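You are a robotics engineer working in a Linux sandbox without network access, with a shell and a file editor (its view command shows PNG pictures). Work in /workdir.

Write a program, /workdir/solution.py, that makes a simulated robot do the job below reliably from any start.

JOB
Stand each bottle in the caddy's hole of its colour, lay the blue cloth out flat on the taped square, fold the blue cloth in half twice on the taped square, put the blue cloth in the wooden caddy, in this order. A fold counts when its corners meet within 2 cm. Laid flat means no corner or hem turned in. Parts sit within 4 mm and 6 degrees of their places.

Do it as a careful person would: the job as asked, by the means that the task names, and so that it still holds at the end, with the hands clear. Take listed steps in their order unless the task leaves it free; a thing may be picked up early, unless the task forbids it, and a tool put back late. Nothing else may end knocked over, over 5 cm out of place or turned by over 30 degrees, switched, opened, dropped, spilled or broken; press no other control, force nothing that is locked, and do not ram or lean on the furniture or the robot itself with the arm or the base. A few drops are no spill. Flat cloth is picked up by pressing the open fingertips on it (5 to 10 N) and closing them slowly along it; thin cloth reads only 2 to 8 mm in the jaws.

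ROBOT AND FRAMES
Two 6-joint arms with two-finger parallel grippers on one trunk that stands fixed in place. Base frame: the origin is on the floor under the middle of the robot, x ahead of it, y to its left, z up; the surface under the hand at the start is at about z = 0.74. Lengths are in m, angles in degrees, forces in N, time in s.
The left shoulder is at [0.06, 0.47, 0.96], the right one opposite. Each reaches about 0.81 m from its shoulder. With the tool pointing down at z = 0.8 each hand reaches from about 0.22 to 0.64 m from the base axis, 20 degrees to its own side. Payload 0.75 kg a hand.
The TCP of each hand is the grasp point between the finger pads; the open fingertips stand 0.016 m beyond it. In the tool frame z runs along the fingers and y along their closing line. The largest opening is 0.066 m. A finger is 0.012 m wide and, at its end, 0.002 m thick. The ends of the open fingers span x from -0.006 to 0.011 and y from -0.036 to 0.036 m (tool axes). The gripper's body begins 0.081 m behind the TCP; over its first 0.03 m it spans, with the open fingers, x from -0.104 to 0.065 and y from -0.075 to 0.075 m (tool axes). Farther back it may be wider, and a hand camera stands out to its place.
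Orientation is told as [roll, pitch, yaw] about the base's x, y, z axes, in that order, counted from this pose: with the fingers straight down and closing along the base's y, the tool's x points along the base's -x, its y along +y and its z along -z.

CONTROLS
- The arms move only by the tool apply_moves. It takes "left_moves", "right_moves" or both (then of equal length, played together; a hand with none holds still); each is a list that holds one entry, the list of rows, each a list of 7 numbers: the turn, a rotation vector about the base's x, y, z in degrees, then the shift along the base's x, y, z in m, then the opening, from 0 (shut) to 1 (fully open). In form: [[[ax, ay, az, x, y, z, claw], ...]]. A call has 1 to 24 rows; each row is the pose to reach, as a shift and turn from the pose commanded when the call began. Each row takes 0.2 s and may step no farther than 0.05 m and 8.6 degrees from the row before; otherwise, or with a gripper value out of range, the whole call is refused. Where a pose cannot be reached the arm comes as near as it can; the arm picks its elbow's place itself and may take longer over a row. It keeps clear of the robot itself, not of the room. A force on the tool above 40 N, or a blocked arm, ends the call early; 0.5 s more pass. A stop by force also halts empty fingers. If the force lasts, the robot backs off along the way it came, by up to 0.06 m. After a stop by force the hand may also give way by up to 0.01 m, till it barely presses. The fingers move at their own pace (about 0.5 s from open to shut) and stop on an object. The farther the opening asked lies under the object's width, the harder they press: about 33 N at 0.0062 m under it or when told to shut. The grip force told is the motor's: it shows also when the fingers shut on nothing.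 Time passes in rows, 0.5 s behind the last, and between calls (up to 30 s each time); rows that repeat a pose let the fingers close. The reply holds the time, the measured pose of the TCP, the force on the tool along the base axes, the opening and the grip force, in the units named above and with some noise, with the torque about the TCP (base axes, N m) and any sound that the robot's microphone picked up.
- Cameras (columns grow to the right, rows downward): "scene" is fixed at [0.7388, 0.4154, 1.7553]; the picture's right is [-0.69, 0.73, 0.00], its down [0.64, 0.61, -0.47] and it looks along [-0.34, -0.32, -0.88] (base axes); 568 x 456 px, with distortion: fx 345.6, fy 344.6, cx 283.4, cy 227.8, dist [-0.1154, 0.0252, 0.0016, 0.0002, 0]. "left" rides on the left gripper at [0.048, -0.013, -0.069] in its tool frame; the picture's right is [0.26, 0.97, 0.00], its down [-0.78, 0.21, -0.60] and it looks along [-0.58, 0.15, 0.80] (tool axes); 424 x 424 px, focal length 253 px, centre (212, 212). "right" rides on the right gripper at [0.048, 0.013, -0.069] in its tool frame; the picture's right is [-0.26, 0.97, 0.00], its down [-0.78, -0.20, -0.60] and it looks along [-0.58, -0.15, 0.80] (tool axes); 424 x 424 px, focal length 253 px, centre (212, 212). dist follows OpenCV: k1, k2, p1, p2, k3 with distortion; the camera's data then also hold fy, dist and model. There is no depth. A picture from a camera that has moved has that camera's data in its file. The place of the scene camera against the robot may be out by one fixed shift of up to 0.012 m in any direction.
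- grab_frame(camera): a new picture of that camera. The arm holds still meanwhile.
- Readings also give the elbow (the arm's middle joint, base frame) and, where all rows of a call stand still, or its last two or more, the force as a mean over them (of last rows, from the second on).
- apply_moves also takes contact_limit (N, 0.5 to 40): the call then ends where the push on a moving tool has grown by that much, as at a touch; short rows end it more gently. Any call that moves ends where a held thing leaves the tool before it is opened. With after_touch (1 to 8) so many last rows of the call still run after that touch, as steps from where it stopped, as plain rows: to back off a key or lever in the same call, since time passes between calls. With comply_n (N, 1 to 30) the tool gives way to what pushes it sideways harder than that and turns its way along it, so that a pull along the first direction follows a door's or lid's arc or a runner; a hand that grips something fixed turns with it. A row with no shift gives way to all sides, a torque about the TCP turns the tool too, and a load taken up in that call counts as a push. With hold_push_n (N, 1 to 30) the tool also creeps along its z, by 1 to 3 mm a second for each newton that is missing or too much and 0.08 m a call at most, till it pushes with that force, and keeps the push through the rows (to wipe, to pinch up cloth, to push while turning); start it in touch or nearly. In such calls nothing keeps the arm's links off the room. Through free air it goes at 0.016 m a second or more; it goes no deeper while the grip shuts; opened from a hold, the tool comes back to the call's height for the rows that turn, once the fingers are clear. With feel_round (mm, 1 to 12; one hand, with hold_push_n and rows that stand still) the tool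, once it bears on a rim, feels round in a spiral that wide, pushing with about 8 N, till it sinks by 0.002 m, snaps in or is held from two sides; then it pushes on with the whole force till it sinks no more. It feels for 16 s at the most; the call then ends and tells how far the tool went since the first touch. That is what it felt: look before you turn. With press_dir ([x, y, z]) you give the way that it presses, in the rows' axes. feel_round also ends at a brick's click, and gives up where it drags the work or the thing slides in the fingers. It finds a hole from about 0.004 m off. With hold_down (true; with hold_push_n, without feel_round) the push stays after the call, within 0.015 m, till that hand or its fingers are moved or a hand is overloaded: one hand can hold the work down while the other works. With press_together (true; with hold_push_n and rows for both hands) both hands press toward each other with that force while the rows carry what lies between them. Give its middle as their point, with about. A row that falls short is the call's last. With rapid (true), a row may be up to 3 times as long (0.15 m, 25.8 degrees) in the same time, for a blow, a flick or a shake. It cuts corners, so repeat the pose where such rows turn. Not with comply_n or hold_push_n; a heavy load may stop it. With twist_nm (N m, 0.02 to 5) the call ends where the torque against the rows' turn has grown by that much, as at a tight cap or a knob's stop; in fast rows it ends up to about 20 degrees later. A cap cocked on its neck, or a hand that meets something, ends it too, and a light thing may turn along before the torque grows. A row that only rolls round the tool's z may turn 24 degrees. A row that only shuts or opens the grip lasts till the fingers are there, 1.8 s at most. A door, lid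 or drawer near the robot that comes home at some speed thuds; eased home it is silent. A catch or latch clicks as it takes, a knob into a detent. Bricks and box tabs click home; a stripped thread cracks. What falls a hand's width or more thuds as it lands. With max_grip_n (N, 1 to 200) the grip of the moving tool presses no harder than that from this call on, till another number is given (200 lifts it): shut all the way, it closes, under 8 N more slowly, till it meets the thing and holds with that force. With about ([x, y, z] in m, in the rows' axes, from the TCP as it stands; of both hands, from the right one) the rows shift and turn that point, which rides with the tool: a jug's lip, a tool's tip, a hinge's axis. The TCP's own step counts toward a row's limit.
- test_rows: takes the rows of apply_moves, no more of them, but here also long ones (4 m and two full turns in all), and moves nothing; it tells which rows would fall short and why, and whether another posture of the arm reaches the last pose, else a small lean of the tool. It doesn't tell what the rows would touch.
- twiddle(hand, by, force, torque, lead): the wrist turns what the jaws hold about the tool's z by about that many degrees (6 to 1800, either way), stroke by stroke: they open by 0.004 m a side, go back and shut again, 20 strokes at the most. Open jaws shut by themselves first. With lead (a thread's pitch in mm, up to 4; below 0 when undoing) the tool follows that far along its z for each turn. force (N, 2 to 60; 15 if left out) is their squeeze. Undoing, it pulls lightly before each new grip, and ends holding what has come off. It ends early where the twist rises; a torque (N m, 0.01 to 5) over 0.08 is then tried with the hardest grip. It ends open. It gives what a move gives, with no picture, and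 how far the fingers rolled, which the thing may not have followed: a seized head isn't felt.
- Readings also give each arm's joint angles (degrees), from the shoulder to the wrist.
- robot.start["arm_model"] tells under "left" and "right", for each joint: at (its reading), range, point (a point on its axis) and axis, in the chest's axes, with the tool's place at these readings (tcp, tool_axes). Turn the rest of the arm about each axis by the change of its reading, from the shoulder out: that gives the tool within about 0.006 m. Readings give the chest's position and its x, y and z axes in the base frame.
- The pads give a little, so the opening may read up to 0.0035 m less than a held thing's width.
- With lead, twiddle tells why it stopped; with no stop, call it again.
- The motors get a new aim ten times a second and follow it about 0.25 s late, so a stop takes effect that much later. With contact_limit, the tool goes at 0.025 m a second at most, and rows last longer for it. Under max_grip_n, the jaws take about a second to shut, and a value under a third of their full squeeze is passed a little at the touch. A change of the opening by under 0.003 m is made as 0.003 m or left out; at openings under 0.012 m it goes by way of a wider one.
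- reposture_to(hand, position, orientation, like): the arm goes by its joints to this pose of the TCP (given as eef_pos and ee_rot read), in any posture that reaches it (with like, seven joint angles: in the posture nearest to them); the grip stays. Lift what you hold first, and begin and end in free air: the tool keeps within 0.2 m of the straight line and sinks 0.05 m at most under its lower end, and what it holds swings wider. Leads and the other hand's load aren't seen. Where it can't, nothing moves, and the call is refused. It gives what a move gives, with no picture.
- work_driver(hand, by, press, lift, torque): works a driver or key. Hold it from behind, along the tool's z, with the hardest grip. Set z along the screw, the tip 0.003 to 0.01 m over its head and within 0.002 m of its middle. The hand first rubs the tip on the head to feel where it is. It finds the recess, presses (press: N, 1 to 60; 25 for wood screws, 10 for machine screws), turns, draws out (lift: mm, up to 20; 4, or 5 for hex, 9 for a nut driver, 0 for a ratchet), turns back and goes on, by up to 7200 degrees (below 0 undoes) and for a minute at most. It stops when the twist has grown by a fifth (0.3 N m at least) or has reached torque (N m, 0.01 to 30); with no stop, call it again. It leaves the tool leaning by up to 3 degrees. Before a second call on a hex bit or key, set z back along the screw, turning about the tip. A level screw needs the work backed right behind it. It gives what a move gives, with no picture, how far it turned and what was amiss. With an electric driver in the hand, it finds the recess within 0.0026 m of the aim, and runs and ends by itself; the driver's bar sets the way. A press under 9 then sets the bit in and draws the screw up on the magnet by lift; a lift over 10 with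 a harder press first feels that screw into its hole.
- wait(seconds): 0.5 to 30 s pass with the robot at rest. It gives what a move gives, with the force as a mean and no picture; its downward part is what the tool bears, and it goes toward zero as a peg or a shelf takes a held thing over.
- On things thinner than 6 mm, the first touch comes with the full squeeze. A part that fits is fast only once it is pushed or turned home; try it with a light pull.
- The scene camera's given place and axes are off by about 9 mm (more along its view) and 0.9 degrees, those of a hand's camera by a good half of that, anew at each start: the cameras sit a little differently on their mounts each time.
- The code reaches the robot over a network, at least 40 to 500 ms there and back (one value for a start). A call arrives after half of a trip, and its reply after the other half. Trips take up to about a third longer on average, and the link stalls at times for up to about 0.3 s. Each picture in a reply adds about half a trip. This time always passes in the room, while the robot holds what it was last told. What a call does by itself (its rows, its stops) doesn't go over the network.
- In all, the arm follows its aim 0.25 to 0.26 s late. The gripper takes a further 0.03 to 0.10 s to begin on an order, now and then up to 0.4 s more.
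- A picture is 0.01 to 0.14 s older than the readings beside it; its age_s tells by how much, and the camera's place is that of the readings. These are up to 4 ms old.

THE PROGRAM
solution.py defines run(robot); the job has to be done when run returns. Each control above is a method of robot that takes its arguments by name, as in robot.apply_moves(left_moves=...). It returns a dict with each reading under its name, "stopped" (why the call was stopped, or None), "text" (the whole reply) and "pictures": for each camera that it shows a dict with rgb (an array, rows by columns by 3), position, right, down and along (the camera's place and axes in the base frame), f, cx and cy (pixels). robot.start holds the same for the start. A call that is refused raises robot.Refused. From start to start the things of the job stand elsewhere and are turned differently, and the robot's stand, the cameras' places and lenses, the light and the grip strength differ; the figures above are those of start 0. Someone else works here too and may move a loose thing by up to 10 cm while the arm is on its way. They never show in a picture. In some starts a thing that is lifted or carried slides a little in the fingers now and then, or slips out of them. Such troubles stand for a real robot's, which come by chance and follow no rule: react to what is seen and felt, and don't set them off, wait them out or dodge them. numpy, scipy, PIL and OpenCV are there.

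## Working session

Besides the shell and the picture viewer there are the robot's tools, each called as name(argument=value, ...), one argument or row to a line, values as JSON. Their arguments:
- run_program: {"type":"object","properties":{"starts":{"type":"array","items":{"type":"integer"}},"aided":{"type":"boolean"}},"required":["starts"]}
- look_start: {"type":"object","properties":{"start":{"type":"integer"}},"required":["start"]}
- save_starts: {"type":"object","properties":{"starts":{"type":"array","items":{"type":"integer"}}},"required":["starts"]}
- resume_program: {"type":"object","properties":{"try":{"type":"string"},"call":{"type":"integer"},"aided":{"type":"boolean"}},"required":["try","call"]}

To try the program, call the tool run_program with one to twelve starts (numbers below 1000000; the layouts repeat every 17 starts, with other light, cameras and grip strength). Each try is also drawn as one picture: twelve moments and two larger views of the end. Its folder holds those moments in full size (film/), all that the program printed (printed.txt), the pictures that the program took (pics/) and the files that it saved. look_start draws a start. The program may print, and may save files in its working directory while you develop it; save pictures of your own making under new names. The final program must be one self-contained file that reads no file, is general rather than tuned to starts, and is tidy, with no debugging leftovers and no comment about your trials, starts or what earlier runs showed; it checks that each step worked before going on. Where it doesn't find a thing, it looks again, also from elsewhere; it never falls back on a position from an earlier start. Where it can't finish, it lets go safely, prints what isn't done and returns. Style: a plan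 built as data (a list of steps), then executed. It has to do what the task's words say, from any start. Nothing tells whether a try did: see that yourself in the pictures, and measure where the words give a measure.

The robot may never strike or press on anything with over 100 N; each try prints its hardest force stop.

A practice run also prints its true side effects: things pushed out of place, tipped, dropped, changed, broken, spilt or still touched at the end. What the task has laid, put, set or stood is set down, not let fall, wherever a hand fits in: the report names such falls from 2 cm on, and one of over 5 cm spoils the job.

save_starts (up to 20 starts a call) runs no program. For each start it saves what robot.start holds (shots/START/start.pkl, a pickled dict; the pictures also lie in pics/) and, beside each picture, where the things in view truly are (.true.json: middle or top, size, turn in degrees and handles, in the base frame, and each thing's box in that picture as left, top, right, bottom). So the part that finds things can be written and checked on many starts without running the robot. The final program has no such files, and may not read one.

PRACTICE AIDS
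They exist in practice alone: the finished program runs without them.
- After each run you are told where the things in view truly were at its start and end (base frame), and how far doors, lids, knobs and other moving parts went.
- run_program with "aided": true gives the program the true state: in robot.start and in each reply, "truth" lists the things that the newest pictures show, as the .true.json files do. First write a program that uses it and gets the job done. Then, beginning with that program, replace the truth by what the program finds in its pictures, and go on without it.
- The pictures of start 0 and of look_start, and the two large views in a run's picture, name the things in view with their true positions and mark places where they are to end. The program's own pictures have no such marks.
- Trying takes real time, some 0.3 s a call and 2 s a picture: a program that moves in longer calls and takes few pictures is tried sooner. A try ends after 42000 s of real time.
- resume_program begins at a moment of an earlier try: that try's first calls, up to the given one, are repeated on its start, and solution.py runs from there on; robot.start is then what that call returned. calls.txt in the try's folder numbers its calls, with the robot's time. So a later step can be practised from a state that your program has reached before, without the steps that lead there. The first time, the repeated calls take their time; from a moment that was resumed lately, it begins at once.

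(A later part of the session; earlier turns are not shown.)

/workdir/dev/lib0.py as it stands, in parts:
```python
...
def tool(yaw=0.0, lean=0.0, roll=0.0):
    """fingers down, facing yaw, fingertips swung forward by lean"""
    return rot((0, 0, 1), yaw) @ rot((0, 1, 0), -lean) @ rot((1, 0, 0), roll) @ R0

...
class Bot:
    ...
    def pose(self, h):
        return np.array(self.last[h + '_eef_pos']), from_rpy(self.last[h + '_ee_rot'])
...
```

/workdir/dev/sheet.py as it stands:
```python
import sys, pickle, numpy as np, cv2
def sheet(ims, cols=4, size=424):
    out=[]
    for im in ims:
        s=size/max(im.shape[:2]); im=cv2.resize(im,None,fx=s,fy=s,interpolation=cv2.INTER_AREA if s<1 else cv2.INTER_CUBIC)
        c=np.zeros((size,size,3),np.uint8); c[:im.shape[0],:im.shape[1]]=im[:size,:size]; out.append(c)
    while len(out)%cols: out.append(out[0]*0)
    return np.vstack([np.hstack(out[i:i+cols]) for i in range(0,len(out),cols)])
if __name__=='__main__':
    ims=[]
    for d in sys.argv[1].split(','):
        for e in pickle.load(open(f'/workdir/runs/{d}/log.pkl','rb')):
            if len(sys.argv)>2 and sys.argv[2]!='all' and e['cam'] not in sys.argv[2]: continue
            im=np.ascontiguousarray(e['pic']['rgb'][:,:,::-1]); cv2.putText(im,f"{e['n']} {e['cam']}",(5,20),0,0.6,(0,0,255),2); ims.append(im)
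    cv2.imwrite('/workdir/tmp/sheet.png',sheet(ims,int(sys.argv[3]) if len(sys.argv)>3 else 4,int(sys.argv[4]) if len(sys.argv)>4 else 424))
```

run_program(
  starts=[0,1,2,3,4,5,6,7,8,9,11,16],
  aided=true,
)

```text
start 0: the program ran to its end; ended at 48 s after 70 calls; force stops 0; side effects: none; picture: runs/004_start0/film.png
truly, at the start (base frame, m): white squeeze bottle middle [0.373, -0.534, 0.794], turned 179.0 degrees; violet squeeze bottle middle [0.285, -0.23, 0.794], turned 158.0 degrees; teal squeeze bottle middle [0.278, -0.46, 0.794], turned 123.0 degrees; black squeeze bottle middle [0.276, -0.34, 0.794], turned 120.0 degrees; blue cloth middle [0.598, 0.306, 0.754], its own corners [[0.627, 0.316, 0.741], [0.674, 0.26, 0.743], [0.549, 0.376, 0.774], [0.543, 0.421, 0.741]], 31% lying open; taped square top [0.432, 0.0, 0.74], turned -90.0 degrees; wooden caddy top [0.475, -0.35, 0.745], turned -90.0 degrees; yellow t-shirt middle [0.367, 0.338, 0.762], its own corners (two of the hem, then the upper outer ends) [[0.344, 0.389, 0.743], [0.373, 0.334, 0.742], [0.305, 0.306, 0.741], [0.482, 0.382, 0.741]], the middle of its top edge [0.402, 0.293, 0.742], 22% lying open; wooden caddy middle [0.447, -0.35, 0.756], turned -90.0 degrees
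truly, at the end (base frame, m): white squeeze bottle middle [0.373, -0.534, 0.794], turned 179.0 degrees; teal squeeze bottle middle [0.278, -0.46, 0.794], turned 123.0 degrees; black squeeze bottle middle [0.276, -0.34, 0.794], turned 120.0 degrees; blue cloth middle [0.598, 0.306, 0.754], its own corners [[0.627, 0.316, 0.741], [0.674, 0.26, 0.743], [0.549, 0.376, 0.774], [0.543, 0.421, 0.741]], 31% lying open; taped square top [0.432, 0.0, 0.74], turned -90.0 degrees; wooden caddy top [0.475, -0.35, 0.745], turned -90.0 degrees; yellow t-shirt middle [0.367, 0.338, 0.762], its own corners (two of the hem, then the upper outer ends) [[0.344, 0.389, 0.743], [0.373, 0.334, 0.742], [0.305, 0.306, 0.741], [0.482, 0.382, 0.741]], the middle of its top edge [0.402, 0.293, 0.742], 22% lying open; canvas post middle [0.342, 0.506, 0.766], turned 180.0 degrees; canvas post middle [0.392, 0.506, 0.766], turned 180.0 degrees; canvas post middle [0.442, 0.506, 0.766], turned 180.0 degrees; wooden caddy middle [0.447, -0.35, 0.756], turned -90.0 degrees; canvas post middle [0.492, 0.506, 0.766], turned 180.0 degrees; steel ball middle [0.342, 0.554, 0.76], turned 180.0 degrees; steel ball middle [0.392, 0.554, 0.76], turned 180.0 degrees; parts board middle [0.442, 0.53, 0.746], turned -90.0 degrees; steel ball middle [0.442, 0.554, 0.76], turned 180.0 degrees

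start 1: the program ran to its end; ended at 56 s after 70 calls; force stops 0; side effects: none; picture: runs/004_start1/film.png
truly, at the start (base frame, m): white squeeze bottle middle [0.284, -0.398, 0.794], turned 175.0 degrees; violet squeeze bottle middle [0.278, -0.226, 0.794], turned -119.0 degrees; teal squeeze bottle middle [0.374, -0.544, 0.794], turned -143.0 degrees; black squeeze bottle middle [0.291, -0.319, 0.794], turned 98.0 degrees; blue cloth middle [0.594, 0.363, 0.754], its own corners [[0.625, 0.37, 0.741], [0.676, 0.319, 0.746], [0.557, 0.425, 0.743], [0.476, 0.422, 0.747]], 30% lying open; taped square top [0.432, 0.0, 0.74], turned -90.0 degrees; wooden caddy top [0.475, -0.35, 0.745], turned -90.0 degrees; wooden caddy middle [0.447, -0.35, 0.756], turned -90.0 degrees; yellow t-shirt middle [0.367, 0.338, 0.762], its own corners (two of the hem, then the upper outer ends) [[0.344, 0.389, 0.743], [0.373, 0.334, 0.742], [0.305, 0.306, 0.741], [0.482, 0.382, 0.741]], the middle of its top edge [0.402, 0.293, 0.742], 22% lying open
truly, at the end (base frame, m): white squeeze bottle middle [0.284, -0.398, 0.794], turned 175.0 degrees; violet squeeze bottle middle [0.278, -0.226, 0.794], turned -119.0 degrees; teal squeeze bottle middle [0.374, -0.544, 0.794], turned -143.0 degrees; black squeeze bottle middle [0.291, -0.319, 0.794], turned 98.0 degrees; blue cloth middle [0.594, 0.363, 0.754], its own corners [[0.625, 0.37, 0.741], [0.676, 0.319, 0.746], [0.557, 0.425, 0.743], [0.476, 0.422, 0.747]], 30% lying open; taped square top [0.432, 0.0, 0.74], turned -90.0 degrees; wooden caddy top [0.475, -0.35, 0.745], turned -90.0 degrees; yellow t-shirt middle [0.367, 0.338, 0.762], its own corners (two of the hem, then the upper outer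 ends) [[0.344, 0.389, 0.743], [0.373, 0.334, 0.742], [0.305, 0.306, 0.741], [0.482, 0.382, 0.741]], the middle of its top edge [0.402, 0.293, 0.742], 22% lying open; canvas post middle [0.342, 0.506, 0.766], turned 180.0 degrees; canvas post middle [0.392, 0.506, 0.766], turned 180.0 degrees; wooden caddy middle [0.447, -0.35, 0.756], turned -90.0 degrees; canvas post middle [0.442, 0.506, 0.766], turned 180.0 degrees; canvas post middle [0.492, 0.506, 0.766], turned 180.0 degrees; steel ball middle [0.342, 0.554, 0.76], turned 180.0 degrees; steel ball middle [0.392, 0.554, 0.76], turned 180.0 degrees; parts board middle [0.442, 0.53, 0.746], turned -90.0 degrees

start 2: the program ran to its end; ended at 48 s after 70 calls; force stops 0; side effects: none; picture: runs/004_start2/film.png
truly, at the start (base frame, m): white squeeze bottle middle [0.273, -0.344, 0.794], turned -15.0 degrees; violet squeeze bottle middle [0.272, -0.252, 0.794], turned -152.0 degrees; teal squeeze bottle middle [0.26, -0.41, 0.794], turned 95.0 degrees; black squeeze bottle middle [0.329, -0.507, 0.794], turned 132.0 degrees; blue cloth middle [0.6, 0.335, 0.754], its own corners [[0.644, 0.372, 0.741], [0.694, 0.321, 0.748], [0.484, 0.256, 0.741], [0.487, 0.41, 0.743]], 42% lying open; taped square top [0.432, 0.0, 0.74], turned -90.0 degrees; wooden caddy top [0.475, -0.35, 0.745], turned -90.0 degrees; wooden caddy middle [0.447, -0.35, 0.756], turned -90.0 degrees; yellow t-shirt middle [0.367, 0.338, 0.762], its own corners (two of the hem, then the upper outer ends) [[0.344, 0.389, 0.743], [0.373, 0.334, 0.742], [0.305, 0.306, 0.741], [0.482, 0.382, 0.741]], the middle of its top edge [0.402, 0.293, 0.742], 22% lying open
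truly, at the end (base frame, m): white squeeze bottle middle [0.273, -0.344, 0.794], turned -15.0 degrees; black squeeze bottle middle [0.329, -0.507, 0.794], turned 132.0 degrees; blue cloth middle [0.6, 0.335, 0.754], its own corners [[0.644, 0.372, 0.741], [0.694, 0.321, 0.748], [0.484, 0.256, 0.741], [0.487, 0.41, 0.743]], 42% lying open; taped square top [0.432, 0.0, 0.74], turned -90.0 degrees; wooden caddy top [0.475, -0.35, 0.745], turned -90.0 degrees; yellow t-shirt middle [0.367, 0.338, 0.762], its own corners (two of the hem, then the upper outer ends) [[0.344, 0.389, 0.743], [0.373, 0.334, 0.742], [0.305, 0.306, 0.741], [0.482, 0.382, 0.741]], the middle of its top edge [0.402, 0.293, 0.742], 22% lying open; canvas post middle [0.342, 0.506, 0.766], turned 180.0 degrees; canvas post middle [0.392, 0.506, 0.766], turned 180.0 degrees; canvas post middle [0.442, 0.506, 0.766], turned 180.0 degrees; wooden caddy middle [0.447, -0.35, 0.756], turned -90.0 degrees; canvas post middle [0.492, 0.506, 0.766], turned 180.0 degrees; steel ball middle [0.342, 0.554, 0.76], turned 180.0 degrees; steel ball middle [0.392, 0.554, 0.76], turned 180.0 degrees; parts board middle [0.442, 0.53, 0.746], turned -90.0 degrees; steel ball middle [0.442, 0.554, 0.76], turned 180.0 degrees; hand knob middle [0.544, 0.506, 0.76], turned 180.0 degrees

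start 3: the program ran to its end; ended at 77 s after 70 calls; force stops 0; side effects: none; picture: runs/004_start3/film.png
truly, at the start (base frame, m): white squeeze bottle middle [0.279, -0.382, 0.794], turned -180.0 degrees; violet squeeze bottle middle [0.289, -0.243, 0.794], turned 179.0 degrees; teal squeeze bottle middle [0.269, -0.492, 0.794], turned 163.0 degrees; black squeeze bottle middle [0.28, -0.326, 0.794], turned 83.0 degrees; blue cloth middle [0.623, 0.334, 0.756], its own corners [[0.648, 0.353, 0.741], [0.702, 0.3, 0.742], [0.635, 0.268, 0.743], [0.522, 0.42, 0.741]], 35% lying open; taped square top [0.432, 0.0, 0.74], turned -90.0 degrees; wooden caddy top [0.475, -0.35, 0.745], turned -90.0 degrees; wooden caddy middle [0.447, -0.35, 0.756], turned -90.0 degrees; yellow t-shirt middle [0.367, 0.338, 0.762], its own corners (two of the hem, then the upper outer ends) [[0.344, 0.389, 0.743], [0.373, 0.334, 0.742], [0.305, 0.306, 0.741], [0.482, 0.382, 0.741]], the middle of its top edge [0.402, 0.293, 0.742], 22% lying open; folded yellow t-shirt middle [0.755, -0.113, 0.771], turned -89.0 degrees; folded yellow t-shirt middle [0.753, -0.11, 0.75], turned -91.0 degrees
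truly, at the end (base frame, m): white squeeze bottle middle [0.279, -0.382, 0.794], turned -180.0 degrees; violet squeeze bottle middle [0.289, -0.243, 0.794], turned 179.0 degrees; teal squeeze bottle middle [0.269, -0.492, 0.794], turned 163.0 degrees; black squeeze bottle middle [0.28, -0.326, 0.794], turned 83.0 degrees; blue cloth middle [0.623, 0.334, 0.756], its own corners [[0.648, 0.353, 0.741], [0.702, 0.3, 0.742], [0.635, 0.268, 0.743], [0.522, 0.42, 0.741]], 35% lying open; taped square top [0.432, 0.0, 0.74], turned -90.0 degrees; wooden caddy top [0.475, -0.35, 0.745], turned -90.0 degrees; yellow t-shirt middle [0.367, 0.338, 0.762], its own corners (two of the hem, then the upper outer ends) [[0.344, 0.389, 0.743], [0.373, 0.334, 0.742], [0.305, 0.306, 0.741], [0.482, 0.382, 0.741]], the middle of its top edge [0.402, 0.293, 0.742], 22% lying open; canvas post middle [0.342, 0.506, 0.766], turned 180.0 degrees; canvas post middle [0.392, 0.506, 0.766], turned 180.0 degrees; wooden caddy middle [0.447, -0.35, 0.756], turned -90.0 degrees; canvas post middle [0.442, 0.506, 0.766], turned 180.0 degrees; canvas post middle [0.492, 0.506, 0.766], turned 180.0 degrees; steel ball middle [0.342, 0.554, 0.76], turned 180.0 degrees; steel ball middle [0.392, 0.554, 0.76], turned -180.0 degrees; parts board middle [0.442, 0.53, 0.746], turned -90.0 degrees

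start 4: the program ran to its end; ended at 59 s after 70 calls; force stops 0; side effects: none; picture: runs/004_start4/film.png
truly, at the start (base frame, m): white squeeze bottle middle [0.262, -0.423, 0.794], turned -178.0 degrees; violet squeeze bottle middle [0.267, -0.244, 0.794], turned -176.0 degrees; teal squeeze bottle middle [0.321, -0.581, 0.794], turned -15.0 degrees; black squeeze bottle middle [0.277, -0.345, 0.794], turned -172.0 degrees; blue cloth middle [0.567, 0.361, 0.757], its own corners [[0.593, 0.371, 0.741], [0.634, 0.263, 0.763], [0.587, 0.404, 0.767], [0.513, 0.47, 0.742]], 31% lying open; taped square top [0.432, 0.0, 0.74], turned -90.0 degrees; wooden caddy top [0.475, -0.35, 0.745], turned -90.0 degrees; wooden caddy middle [0.447, -0.35, 0.756], turned -90.0 degrees; yellow t-shirt middle [0.367, 0.338, 0.762], its own corners (two of the hem, then the upper outer ends) [[0.344, 0.389, 0.743], [0.373, 0.334, 0.742], [0.305, 0.306, 0.741], [0.482, 0.382, 0.741]], the middle of its top edge [0.402, 0.293, 0.742], 22% lying open
truly, at the end (base frame, m): white squeeze bottle middle [0.262, -0.423, 0.794], turned -178.0 degrees; violet squeeze bottle middle [0.267, -0.244, 0.794], turned -176.0 degrees; teal squeeze bottle middle [0.321, -0.581, 0.794], turned -15.0 degrees; black squeeze bottle middle [0.277, -0.345, 0.794], turned -172.0 degrees; blue cloth middle [0.567, 0.361, 0.757], its own corners [[0.593, 0.371, 0.741], [0.634, 0.263, 0.763], [0.587, 0.404, 0.767], [0.513, 0.47, 0.742]], 31% lying open; taped square top [0.432, 0.0, 0.74], turned -90.0 degrees; yellow t-shirt middle [0.367, 0.338, 0.762], its own corners (two of the hem, then the upper outer ends) [[0.344, 0.389, 0.743], [0.373, 0.334, 0.742], [0.305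, 0.306, 0.741], [0.482, 0.382, 0.741]], the middle of its top edge [0.402, 0.293, 0.742], 22% lying open; canvas post middle [0.342, 0.506, 0.766], turned 180.0 degrees; canvas post middle [0.392, 0.506, 0.766], turned 180.0 degrees; canvas post middle [0.442, 0.506, 0.766], turned 180.0 degrees; wooden caddy middle [0.447, -0.35, 0.756], turned -90.0 degrees; canvas post middle [0.492, 0.506, 0.766], turned 180.0 degrees; steel ball middle [0.342, 0.554, 0.76], turned 180.0 degrees; steel ball middle [0.392, 0.554, 0.76], turned 180.0 degrees; parts board middle [0.442, 0.53, 0.746], turned -90.0 degrees; steel ball middle [0.442, 0.554, 0.76], turned 180.0 degrees

start 5: the program ran to its end; ended at 71 s after 70 calls; force stops 0; side effects: none; picture: runs/004_start5/film.png
truly, at the start (base frame, m): white squeeze bottle middle [0.276, -0.516, 0.794], turned -152.0 degrees; violet squeeze bottle middle [0.338, -0.51, 0.794], turned -76.0 degrees; teal squeeze bottle middle [0.28, -0.378, 0.794], turned -115.0 degrees; black squeeze bottle middle [0.271, -0.316, 0.794], turned 177.0 degrees; blue cloth middle [0.596, 0.331, 0.756], its own corners [[0.639, 0.333, 0.741], [0.644, 0.198, 0.741], [0.507, 0.393, 0.776], [0.528, 0.427, 0.741]], 39% lying open; taped square top [0.432, 0.0, 0.74], turned -90.0 degrees; wooden caddy top [0.475, -0.35, 0.745], turned -90.0 degrees; wooden caddy middle [0.447, -0.35, 0.756], turned -90.0 degrees; yellow t-shirt middle [0.367, 0.338, 0.762], its own corners (two of the hem, then the upper outer ends) [[0.344, 0.389, 0.743], [0.373, 0.334, 0.742], [0.305, 0.306, 0.741], [0.482, 0.382, 0.741]], the middle of its top edge [0.402, 0.293, 0.742], 22% lying open
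truly, at the end (base frame, m): white squeeze bottle middle [0.276, -0.516, 0.794], turned -152.0 degrees; teal squeeze bottle middle [0.28, -0.378, 0.794], turned -115.0 degrees; blue cloth middle [0.596, 0.331, 0.756], its own corners [[0.639, 0.333, 0.741], [0.644, 0.198, 0.741], [0.507, 0.393, 0.776], [0.528, 0.427, 0.741]], 39% lying open; taped square top [0.432, 0.0, 0.74], turned -90.0 degrees; wooden caddy top [0.475, -0.35, 0.745], turned -90.0 degrees; yellow t-shirt middle [0.367, 0.338, 0.762], its own corners (two of the hem, then the upper outer ends) [[0.344, 0.389, 0.743], [0.373, 0.334, 0.742], [0.305, 0.306, 0.741], [0.482, 0.382, 0.741]], the middle of its top edge [0.402, 0.293, 0.742], 22% lying open; canvas post middle [0.342, 0.506, 0.766], turned 180.0 degrees; canvas post middle [0.392, 0.506, 0.766], turned 180.0 degrees; wooden caddy middle [0.447, -0.35, 0.756], turned -90.0 degrees; canvas post middle [0.442, 0.506, 0.766], turned 180.0 degrees; canvas post middle [0.492, 0.506, 0.766], turned 180.0 degrees; steel ball middle [0.342, 0.554, 0.76], turned 180.0 degrees; steel ball middle [0.392, 0.554, 0.76], turned 180.0 degrees; parts board middle [0.442, 0.53, 0.746], turned -90.0 degrees; steel ball middle [0.442, 0.554, 0.76], turned 180.0 degrees; hand knob middle [0.544, 0.506, 0.76], turned 180.0 degrees

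start 6: the program ran to its end; ended at 51 s after 70 calls; force stops 0; side effects: none; picture: runs/004_start6/film.png
truly, at the start (base frame, m): white squeeze bottle middle [0.298, -0.535, 0.794], turned 150.0 degrees; violet squeeze bottle middle [0.272, -0.218, 0.794], turned -29.0 degrees; teal squeeze bottle middle [0.29, -0.399, 0.794], turned -151.0 degrees; black squeeze bottle middle [0.271, -0.299, 0.794], turned -49.0 degrees; blue cloth middle [0.616, 0.323, 0.758], its own corners [[0.647, 0.342, 0.741], [0.705, 0.318, 0.743], [0.512, 0.32, 0.764], [0.514, 0.376, 0.741]], 28% lying open; taped square top [0.432, 0.0, 0.74], turned -90.0 degrees; wooden caddy top [0.475, -0.35, 0.745], turned -90.0 degrees; wooden caddy middle [0.447, -0.35, 0.756], turned -90.0 degrees; yellow t-shirt middle [0.367, 0.338, 0.762], its own corners (two of the hem, then the upper outer ends) [[0.344, 0.389, 0.743], [0.373, 0.334, 0.742], [0.305, 0.306, 0.741], [0.482, 0.382, 0.741]], the middle of its top edge [0.402, 0.293, 0.742], 22% lying open; folded yellow t-shirt middle [0.755, -0.113, 0.771], turned -89.0 degrees; folded yellow t-shirt middle [0.753, -0.11, 0.75], turned -91.0 degrees
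truly, at the end (base frame, m): white squeeze bottle middle [0.298, -0.535, 0.794], turned 150.0 degrees; violet squeeze bottle middle [0.272, -0.218, 0.794], turned -29.0 degrees; black squeeze bottle middle [0.271, -0.299, 0.794], turned -49.0 degrees; blue cloth middle [0.616, 0.323, 0.758], its own corners [[0.647, 0.342, 0.741], [0.705, 0.318, 0.743], [0.512, 0.32, 0.764], [0.514, 0.376, 0.741]], 28% lying open; taped square top [0.432, 0.0, 0.74], turned -90.0 degrees; wooden caddy top [0.475, -0.35, 0.745], turned -90.0 degrees; yellow t-shirt middle [0.367, 0.338, 0.762], its own corners (two of the hem, then the upper outer ends) [[0.344, 0.389, 0.743], [0.373, 0.334, 0.742], [0.305, 0.306, 0.741], [0.482, 0.382, 0.741]], the middle of its top edge [0.402, 0.293, 0.742], 22% lying open; canvas post middle [0.342, 0.506, 0.766], turned 180.0 degrees; canvas post middle [0.392, 0.506, 0.766], turned 180.0 degrees; canvas post middle [0.442, 0.506, 0.766], turned 180.0 degrees; wooden caddy middle [0.447, -0.35, 0.756], turned -90.0 degrees; canvas post middle [0.492, 0.506, 0.766], turned 180.0 degrees; steel ball middle [0.342, 0.554, 0.76], turned 180.0 degrees; steel ball middle [0.392, 0.554, 0.76], turned 180.0 degrees; parts board middle [0.442, 0.53, 0.746], turned -90.0 degrees; steel ball middle [0.442, 0.554, 0.76], turned 180.0 degrees

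start 7: the program ran to its end; ended at 51 s after 70 calls; force stops 0; side effects: none; picture: runs/004_start7/film.png
truly, at the start (base frame, m): white squeeze bottle middle [0.281, -0.391, 0.794], turned -109.0 degrees; violet squeeze bottle middle [0.271, -0.213, 0.794], turned -37.0 degrees; teal squeeze bottle middle [0.373, -0.566, 0.794], turned 80.0 degrees; black squeeze bottle middle [0.283, -0.311, 0.794], turned 166.0 degrees; blue cloth middle [0.624, 0.342, 0.758], its own corners [[0.656, 0.337, 0.741], [0.698, 0.29, 0.743], [0.625, 0.294, 0.758], [0.539, 0.437, 0.741]], 28% lying open; taped square top [0.432, 0.0, 0.74], turned -90.0 degrees; wooden caddy top [0.475, -0.35, 0.745], turned -90.0 degrees; wooden caddy middle [0.447, -0.35, 0.756], turned -90.0 degrees; yellow t-shirt middle [0.367, 0.338, 0.762], its own corners (two of the hem, then the upper outer ends) [[0.344, 0.389, 0.743], [0.373, 0.334, 0.742], [0.305, 0.306, 0.741], [0.482, 0.382, 0.741]], the middle of its top edge [0.402, 0.293, 0.742], 22% lying open
truly, at the end (base frame, m): white squeeze bottle middle [0.281, -0.391, 0.794], turned -109.0 degrees; violet squeeze bottle middle [0.271, -0.213, 0.794], turned -37.0 degrees; teal squeeze bottle middle [0.373, -0.566, 0.794], turned 80.0 degrees; black squeeze bottle middle [0.283, -0.311, 0.794], turned 166.0 degrees; blue cloth middle [0.624, 0.342, 0.758], its own corners [[0.656, 0.337, 0.741], [0.698, 0.29, 0.743], [0.625, 0.294, 0.758], [0.539, 0.437, 0.741]], 28% lying open; taped square top [0.432, 0.0, 0.74], turned -90.0 degrees; wooden caddy top [0.475, -0.35, 0.745], turned -90.0 degrees; yellow t-shirt middle [0.367, 0.338, 0.762], its own corners (two of the hem, then the upper outer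 ends) [[0.344, 0.389, 0.743], [0.373, 0.334, 0.742], [0.305, 0.306, 0.741], [0.482, 0.382, 0.741]], the middle of its top edge [0.402, 0.293, 0.742], 22% lying open; canvas post middle [0.342, 0.506, 0.766], turned 180.0 degrees; canvas post middle [0.392, 0.506, 0.766], turned 180.0 degrees; wooden caddy middle [0.447, -0.35, 0.756], turned -90.0 degrees; canvas post middle [0.442, 0.506, 0.766], turned 180.0 degrees; canvas post middle [0.492, 0.506, 0.766], turned 180.0 degrees; steel ball middle [0.342, 0.554, 0.76], turned 180.0 degrees; steel ball middle [0.392, 0.554, 0.76], turned 180.0 degrees; parts board middle [0.442, 0.53, 0.746], turned -90.0 degrees

start 8: the program ran to its end; ended at 72 s after 70 calls; force stops 0; side effects: none; picture: runs/004_start8/film.png
truly, at the start (base frame, m): white squeeze bottle middle [0.284, -0.285, 0.794], turned -177.0 degrees; violet squeeze bottle middle [0.286, -0.227, 0.794], turned -152.0 degrees; teal squeeze bottle middle [0.267, -0.426, 0.794], turned 76.0 degrees; black squeeze bottle middle [0.28, -0.522, 0.794], turned -153.0 degrees; blue cloth middle [0.599, 0.345, 0.753], its own corners [[0.631, 0.347, 0.741], [0.679, 0.306, 0.741], [0.56, 0.266, 0.741], [0.505, 0.451, 0.741]], 37% lying open; taped square top [0.432, 0.0, 0.74], turned -90.0 degrees; wooden caddy top [0.475, -0.35, 0.745], turned -90.0 degrees; wooden caddy middle [0.447, -0.35, 0.756], turned -90.0 degrees; yellow t-shirt middle [0.367, 0.338, 0.762], its own corners (two of the hem, then the upper outer ends) [[0.344, 0.389, 0.743], [0.373, 0.334, 0.742], [0.305, 0.306, 0.741], [0.482, 0.382, 0.741]], the middle of its top edge [0.402, 0.293, 0.742], 22% lying open
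truly, at the end (base frame, m): white squeeze bottle middle [0.284, -0.285, 0.794], turned -177.0 degrees; violet squeeze bottle middle [0.286, -0.227, 0.794], turned -152.0 degrees; teal squeeze bottle middle [0.267, -0.426, 0.794], turned 76.0 degrees; black squeeze bottle middle [0.28, -0.522, 0.794], turned -153.0 degrees; blue cloth middle [0.599, 0.345, 0.753], its own corners [[0.631, 0.347, 0.741], [0.679, 0.306, 0.741], [0.56, 0.266, 0.741], [0.505, 0.451, 0.741]], 37% lying open; taped square top [0.432, 0.0, 0.74], turned -90.0 degrees; wooden caddy top [0.475, -0.35, 0.745], turned -90.0 degrees; yellow t-shirt middle [0.367, 0.338, 0.762], its own corners (two of the hem, then the upper outer ends) [[0.344, 0.389, 0.743], [0.373, 0.334, 0.742], [0.305, 0.306, 0.741], [0.482, 0.382, 0.741]], the middle of its top edge [0.402, 0.293, 0.742], 22% lying open; wooden caddy middle [0.447, -0.35, 0.756], turned -90.0 degrees; canvas post middle [0.342, 0.506, 0.766], turned 180.0 degrees; canvas post middle [0.392, 0.506, 0.766], turned 180.0 degrees; canvas post middle [0.442, 0.506, 0.766], turned 180.0 degrees; canvas post middle [0.492, 0.506, 0.766], turned 180.0 degrees; steel ball middle [0.342, 0.554, 0.76], turned 180.0 degrees; steel ball middle [0.392, 0.554, 0.76], turned -180.0 degrees; parts board middle [0.442, 0.53, 0.746], turned -90.0 degrees

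start 9: the program ran to its end; ended at 57 s after 70 calls; force stops 0; side effects: none; picture: runs/004_start9/film.png
truly, at the start (base frame, m): white squeeze bottle middle [0.273, -0.414, 0.794], turned 14.0 degrees; violet squeeze bottle middle [0.273, -0.294, 0.794], turned -92.0 degrees; teal squeeze bottle middle [0.306, -0.534, 0.794], turned 5.0 degrees; black squeeze bottle middle [0.29, -0.352, 0.794], turned -5.0 degrees; blue cloth middle [0.567, 0.361, 0.757], its own corners [[0.593, 0.371, 0.741], [0.634, 0.263, 0.763], [0.587, 0.404, 0.767], [0.513, 0.47, 0.742]], 31% lying open; taped square top [0.432, 0.0, 0.74], turned -90.0 degrees; wooden caddy top [0.475, -0.35, 0.745], turned -90.0 degrees; wooden caddy middle [0.447, -0.35, 0.756], turned -90.0 degrees; yellow t-shirt middle [0.367, 0.338, 0.762], its own corners (two of the hem, then the upper outer ends) [[0.344, 0.389, 0.743], [0.373, 0.334, 0.742], [0.305, 0.306, 0.741], [0.482, 0.382, 0.741]], the middle of its top edge [0.402, 0.293, 0.742], 22% lying open
truly, at the end (base frame, m): teal squeeze bottle middle [0.306, -0.534, 0.794], turned 5.0 degrees; blue cloth middle [0.567, 0.361, 0.757], its own corners [[0.593, 0.371, 0.741], [0.634, 0.263, 0.763], [0.587, 0.404, 0.767], [0.513, 0.47, 0.742]], 31% lying open; taped square top [0.432, 0.0, 0.74], turned -90.0 degrees; wooden caddy top [0.475, -0.35, 0.745], turned -90.0 degrees; yellow t-shirt middle [0.367, 0.338, 0.762], its own corners (two of the hem, then the upper outer ends) [[0.344, 0.389, 0.743], [0.373, 0.334, 0.742], [0.305, 0.306, 0.741], [0.482, 0.382, 0.741]], the middle of its top edge [0.402, 0.293, 0.742], 22% lying open; canvas post middle [0.342, 0.506, 0.766], turned 180.0 degrees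; canvas post middle [0.392, 0.506, 0.766], turned 180.0 degrees; wooden caddy middle [0.447, -0.35, 0.756], turned -90.0 degrees; canvas post middle [0.442, 0.506, 0.766], turned 180.0 degrees; canvas post middle [0.492, 0.506, 0.766], turned 180.0 degrees; steel ball middle [0.342, 0.554, 0.76], turned 180.0 degrees; steel ball middle [0.392, 0.554, 0.76], turned 180.0 degrees; parts board middle [0.442, 0.53, 0.746], turned -90.0 degrees; steel ball middle [0.442, 0.554, 0.76], turned 180.0 degrees; hand knob middle [0.544, 0.506, 0.76], turned 180.0 degrees; steel ball middle [0.492, 0.554, 0.76], turned 180.0 degrees

start 11: the program ran to its end; ended at 83 s after 70 calls; force stops 0; side effects: none; picture: runs/004_start11/film.png
truly, at the start (base frame, m): white squeeze bottle middle [0.369, -0.534, 0.794], turned -125.0 degrees; violet squeeze bottle middle [0.317, -0.239, 0.794], turned 8.0 degrees; teal squeeze bottle middle [0.319, -0.426, 0.794], turned -178.0 degrees; black squeeze bottle middle [0.318, -0.329, 0.794], turned -60.0 degrees; blue cloth middle [0.66, 0.342, 0.756], its own corners [[0.687, 0.364, 0.741], [0.733, 0.297, 0.755], [0.724, 0.338, 0.794], [0.547, 0.42, 0.741]], 32% lying open; taped square top [0.482, 0.0, 0.74], turned -90.0 degrees; wooden caddy top [0.525, -0.35, 0.745], turned -90.0 degrees; wooden caddy middle [0.497, -0.35, 0.756], turned -90.0 degrees; yellow t-shirt middle [0.417, 0.338, 0.762], its own corners (two of the hem, then the upper outer ends) [[0.394, 0.389, 0.743], [0.423, 0.334, 0.742], [0.355, 0.305, 0.741], [0.532, 0.382, 0.741]], the middle of its top edge [0.452, 0.293, 0.742], 22% lying open
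truly, at the end (base frame, m): white squeeze bottle middle [0.369, -0.534, 0.794], turned -125.0 degrees; violet squeeze bottle middle [0.317, -0.239, 0.794], turned 8.0 degrees; teal squeeze bottle middle [0.319, -0.426, 0.794], turned -178.0 degrees; black squeeze bottle middle [0.318, -0.329, 0.794], turned -60.0 degrees; blue cloth middle [0.66, 0.342, 0.756], its own corners [[0.687, 0.364, 0.741], [0.733, 0.297, 0.755], [0.724, 0.338, 0.794], [0.547, 0.42, 0.741]], 32% lying open; taped square top [0.482, 0.0, 0.74], turned -90.0 degrees; wooden caddy top [0.525, -0.35, 0.745], turned -90.0 degrees; yellow t-shirt middle [0.417, 0.338, 0.762], its own corners (two of the hem, then the upper outer ends) [[0.394, 0.389, 0.743], [0.423, 0.334, 0.742], [0.355, 0.305, 0.741], [0.532, 0.382, 0.741]], the middle of its top edge [0.452, 0.293, 0.742], 22% lying open; canvas post middle [0.392, 0.506, 0.766], turned 180.0 degrees; canvas post middle [0.442, 0.506, 0.766], turned 180.0 degrees; wooden caddy middle [0.497, -0.35, 0.756], turned -90.0 degrees; canvas post middle [0.492, 0.506, 0.766], turned 180.0 degrees; steel ball middle [0.392, 0.554, 0.76], turned 180.0 degrees; steel ball middle [0.442, 0.554, 0.76], turned 180.0 degrees; canvas post middle [0.542, 0.506, 0.766], turned 180.0 degrees; parts board middle [0.492, 0.53, 0.746], turned -90.0 degrees

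start 16: the program ran to its end; ended at 72 s after 70 calls; force stops 0; side effects: none; picture: runs/004_start16/film.png
truly, at the start (base frame, m): white squeeze bottle middle [0.263, -0.338, 0.794], turned 164.0 degrees; violet squeeze bottle middle [0.272, -0.231, 0.794], turned 156.0 degrees; teal squeeze bottle middle [0.461, -0.556, 0.794], turned -145.0 degrees; black squeeze bottle middle [0.326, -0.573, 0.794], turned -173.0 degrees; blue cloth middle [0.586, 0.317, 0.761], its own corners [[0.619, 0.326, 0.741], [0.665, 0.276, 0.747], [0.589, 0.283, 0.793], [0.481, 0.377, 0.741]], 28% lying open; taped square top [0.432, 0.0, 0.74], turned -90.0 degrees; wooden caddy top [0.475, -0.35, 0.745], turned -90.0 degrees; wooden caddy middle [0.447, -0.35, 0.756], turned -90.0 degrees; yellow t-shirt middle [0.367, 0.338, 0.762], its own corners (two of the hem, then the upper outer ends) [[0.344, 0.389, 0.743], [0.373, 0.334, 0.742], [0.305, 0.306, 0.741], [0.482, 0.382, 0.742]], the middle of its top edge [0.402, 0.293, 0.742], 22% lying open
truly, at the end (base frame, m): white squeeze bottle middle [0.263, -0.338, 0.794], turned 164.0 degrees; violet squeeze bottle middle [0.272, -0.231, 0.794], turned 156.0 degrees; teal squeeze bottle middle [0.461, -0.556, 0.794], turned -145.0 degrees; black squeeze bottle middle [0.326, -0.573, 0.794], turned -173.0 degrees; blue cloth middle [0.586, 0.317, 0.761], its own corners [[0.619, 0.326, 0.741], [0.665, 0.276, 0.747], [0.589, 0.283, 0.793], [0.481, 0.377, 0.741]], 28% lying open; taped square top [0.432, 0.0, 0.74], turned -90.0 degrees; wooden caddy top [0.475, -0.35, 0.745], turned -90.0 degrees; yellow t-shirt middle [0.367, 0.338, 0.762], its own corners (two of the hem, then the upper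 outer ends) [[0.344, 0.389, 0.743], [0.373, 0.334, 0.742], [0.305, 0.306, 0.741], [0.482, 0.382, 0.742]], the middle of its top edge [0.402, 0.293, 0.742], 22% lying open; canvas post middle [0.342, 0.506, 0.766], turned 180.0 degrees; canvas post middle [0.392, 0.506, 0.766], turned 180.0 degrees; wooden caddy middle [0.447, -0.35, 0.756], turned -90.0 degrees; canvas post middle [0.442, 0.506, 0.766], turned 180.0 degrees; canvas post middle [0.492, 0.506, 0.766], turned 180.0 degrees; steel ball middle [0.342, 0.554, 0.76], turned 180.0 degrees; steel ball middle [0.392, 0.554, 0.76], turned 180.0 degrees; parts board middle [0.442, 0.53, 0.746], turned -90.0 degrees
```

```bash
cd /workdir; ls -la --time-style=full-iso runs/004_start*/log.pkl | awk '{print $7,$9}'; tail -12 runs/004_start0/out.txt | cut -c1-220; df -h /workdir | tail -1
```

```text
22:19:01.914487892 runs/004_start0/log.pkl
22:19:17.738487181 runs/004_start1/log.pkl
22:20:20.822484348 runs/004_start11/log.pkl
22:19:58.386485356 runs/004_start16/log.pkl
22:18:46.154488600 runs/004_start2/log.pkl
22:19:48.662485792 runs/004_start3/log.pkl
22:19:27.590486739 runs/004_start4/log.pkl
22:19:34.550486426 runs/004_start5/log.pkl
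22:18:48.842488479 runs/004_start6/log.pkl
22:18:52.410488319 runs/004_start7/log.pkl
22:19:50.094485728 runs/004_start8/log.pkl
22:19:09.434487554 runs/004_start9/log.pkl
[53 t=35.9] pose right pos [0.3391, -0.0813, 0.999] cmd [ 0.34 -0.08  1.  ] rot [-19.0, 0.2, 29.8] F [-4.9, -8.9, -3.0] op 0.066 gf 0.1 q [61.0, 32.0, 0.0, 57.0, -16.4, 100.8, 29.4] stop None
[55 t=38.0] pose left pos [0.4018, 0.2966, 0.9965] cmd [0.4 0.3 1. ] rot [0.2, 0.5, 10.3] F [6.6, -3.3, -0.6] op 0.066 gf 0.1 q [26.8, 6.0, 0.0, 94.7, 0.2, 79.8, 37.0] stop None
[55 t=38.0] pose right pos [0.4184, -0.1602, 1.0493] cmd [ 0.42 -0.16  1.05] rot [15.7, 0.0, 69.6] F [-10.4, -6.9, -5.9] op 0.066 gf 0.0 q [35.4, 31.6, 0.0, 47.4, 13.7, 109.5, -30.6] stop None
[57 t=39.6] pose left pos [0.3532, 0.2994, 1.0448] cmd [0.35 0.3  1.05] rot [0.1, 11.2, 0.5] F [1.7, 0.6, -5.2] op 0.066 gf 0.0 q [27.2, 2.7, 0.0, 90.4, 5.1, 96.9, 27.8] stop None
[57 t=39.6] pose right pos [0.3595, -0.1009, 0.9376] cmd [ 0.36 -0.1   0.95] rot [0.8, 1.7, 45.3] F [7.5, 8.1, 0.2] op 0.066 gf 0.2 q [50.5, 26.7, 0.0, 75.6, 1.0, 79.4, 5.0] stop None
[59 t=41.2] wait left pos [0.3535, 0.2994, 1.046] cmd [0.35 0.3  1.05] rot [0.1, 11.1, 0.4] F [-0.3, -0.5, -5.1] op 0.066 gf 0.1 q [27.2, 2.7, 0.0, 90.2, 5.1, 97.1, 27.8] stop None
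[59 t=41.2] wait right pos [0.3591, -0.1008, 0.9377] cmd [ 0.36 -0.1   0.95] rot [0.6, 1.7, 45.3] F [6.1, 7.0, -0.5] op 0.066 gf 0.1 q [50.7, 26.7, 0.0, 75.7, 0.8, 79.4, 5.2] stop None
[60 t=42.2] repost left pos [0.35, 0.3005, 1.0007] cmd [0.35 0.3  1.  ] rot [0.0, 10.4, 0.2] F [2.2, -0.8, 3.5] op 0.066 gf 0.0 q [27.4, 2.7, 0.0, 98.8, 4.9, 87.8, 27.0] stop None
[61 t=43.0] updown left pos [0.3508, 0.3004, 0.971] cmd [0.35 0.3  0.97] rot [-0.1, 10.3, 0.1] F [0.5, -0.7, 3.1] op 0.066 gf 0.1 q [27.4, 4.1, 0.0, 102.9, 4.9, 82.2, 26.4] stop None
[62 t=43.8] updown left pos [0.3485, 0.3009, 0.9868] cmd [0.35 0.3  1.  ] rot [0.8, 11.9, 0.2] F [-0.5, 0.7, -4.1] op 0.066 gf 0.0 q [27.5, 4.1, 0.0, 100.0, 4.9, 87.0, 26.8] stop None
[63 t=44.6] updown left pos [0.3506, 0.2999, 1.0149] cmd [0.35 0.3  1.03] rot [0.9, 12.3, 0.0] F [-0.1, -0.9, -4.2] op 0.066 gf 0.0 q [27.5, 3.8, 0.0, 94.9, 4.8, 92.7, 27.1] stop None
[64 t=45.3] updown left pos [0.351, 0.2996, 0.9954] cmd [0.35 0.3  1.  ] rot [0.5, 11.4, 0.2] F [6.4, -2.0, 2.6] op 0.066 gf 0.2 q [27.5, 3.8, 0.0, 98.6, 4.8, 88.0, 27.0] stop None
/dev/vda        252G  1.9G   80G   3% /
```

```bash
cd /workdir
python3 dev/sheet.py 004_start3 all 7 280
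```

```text
(no output)
```

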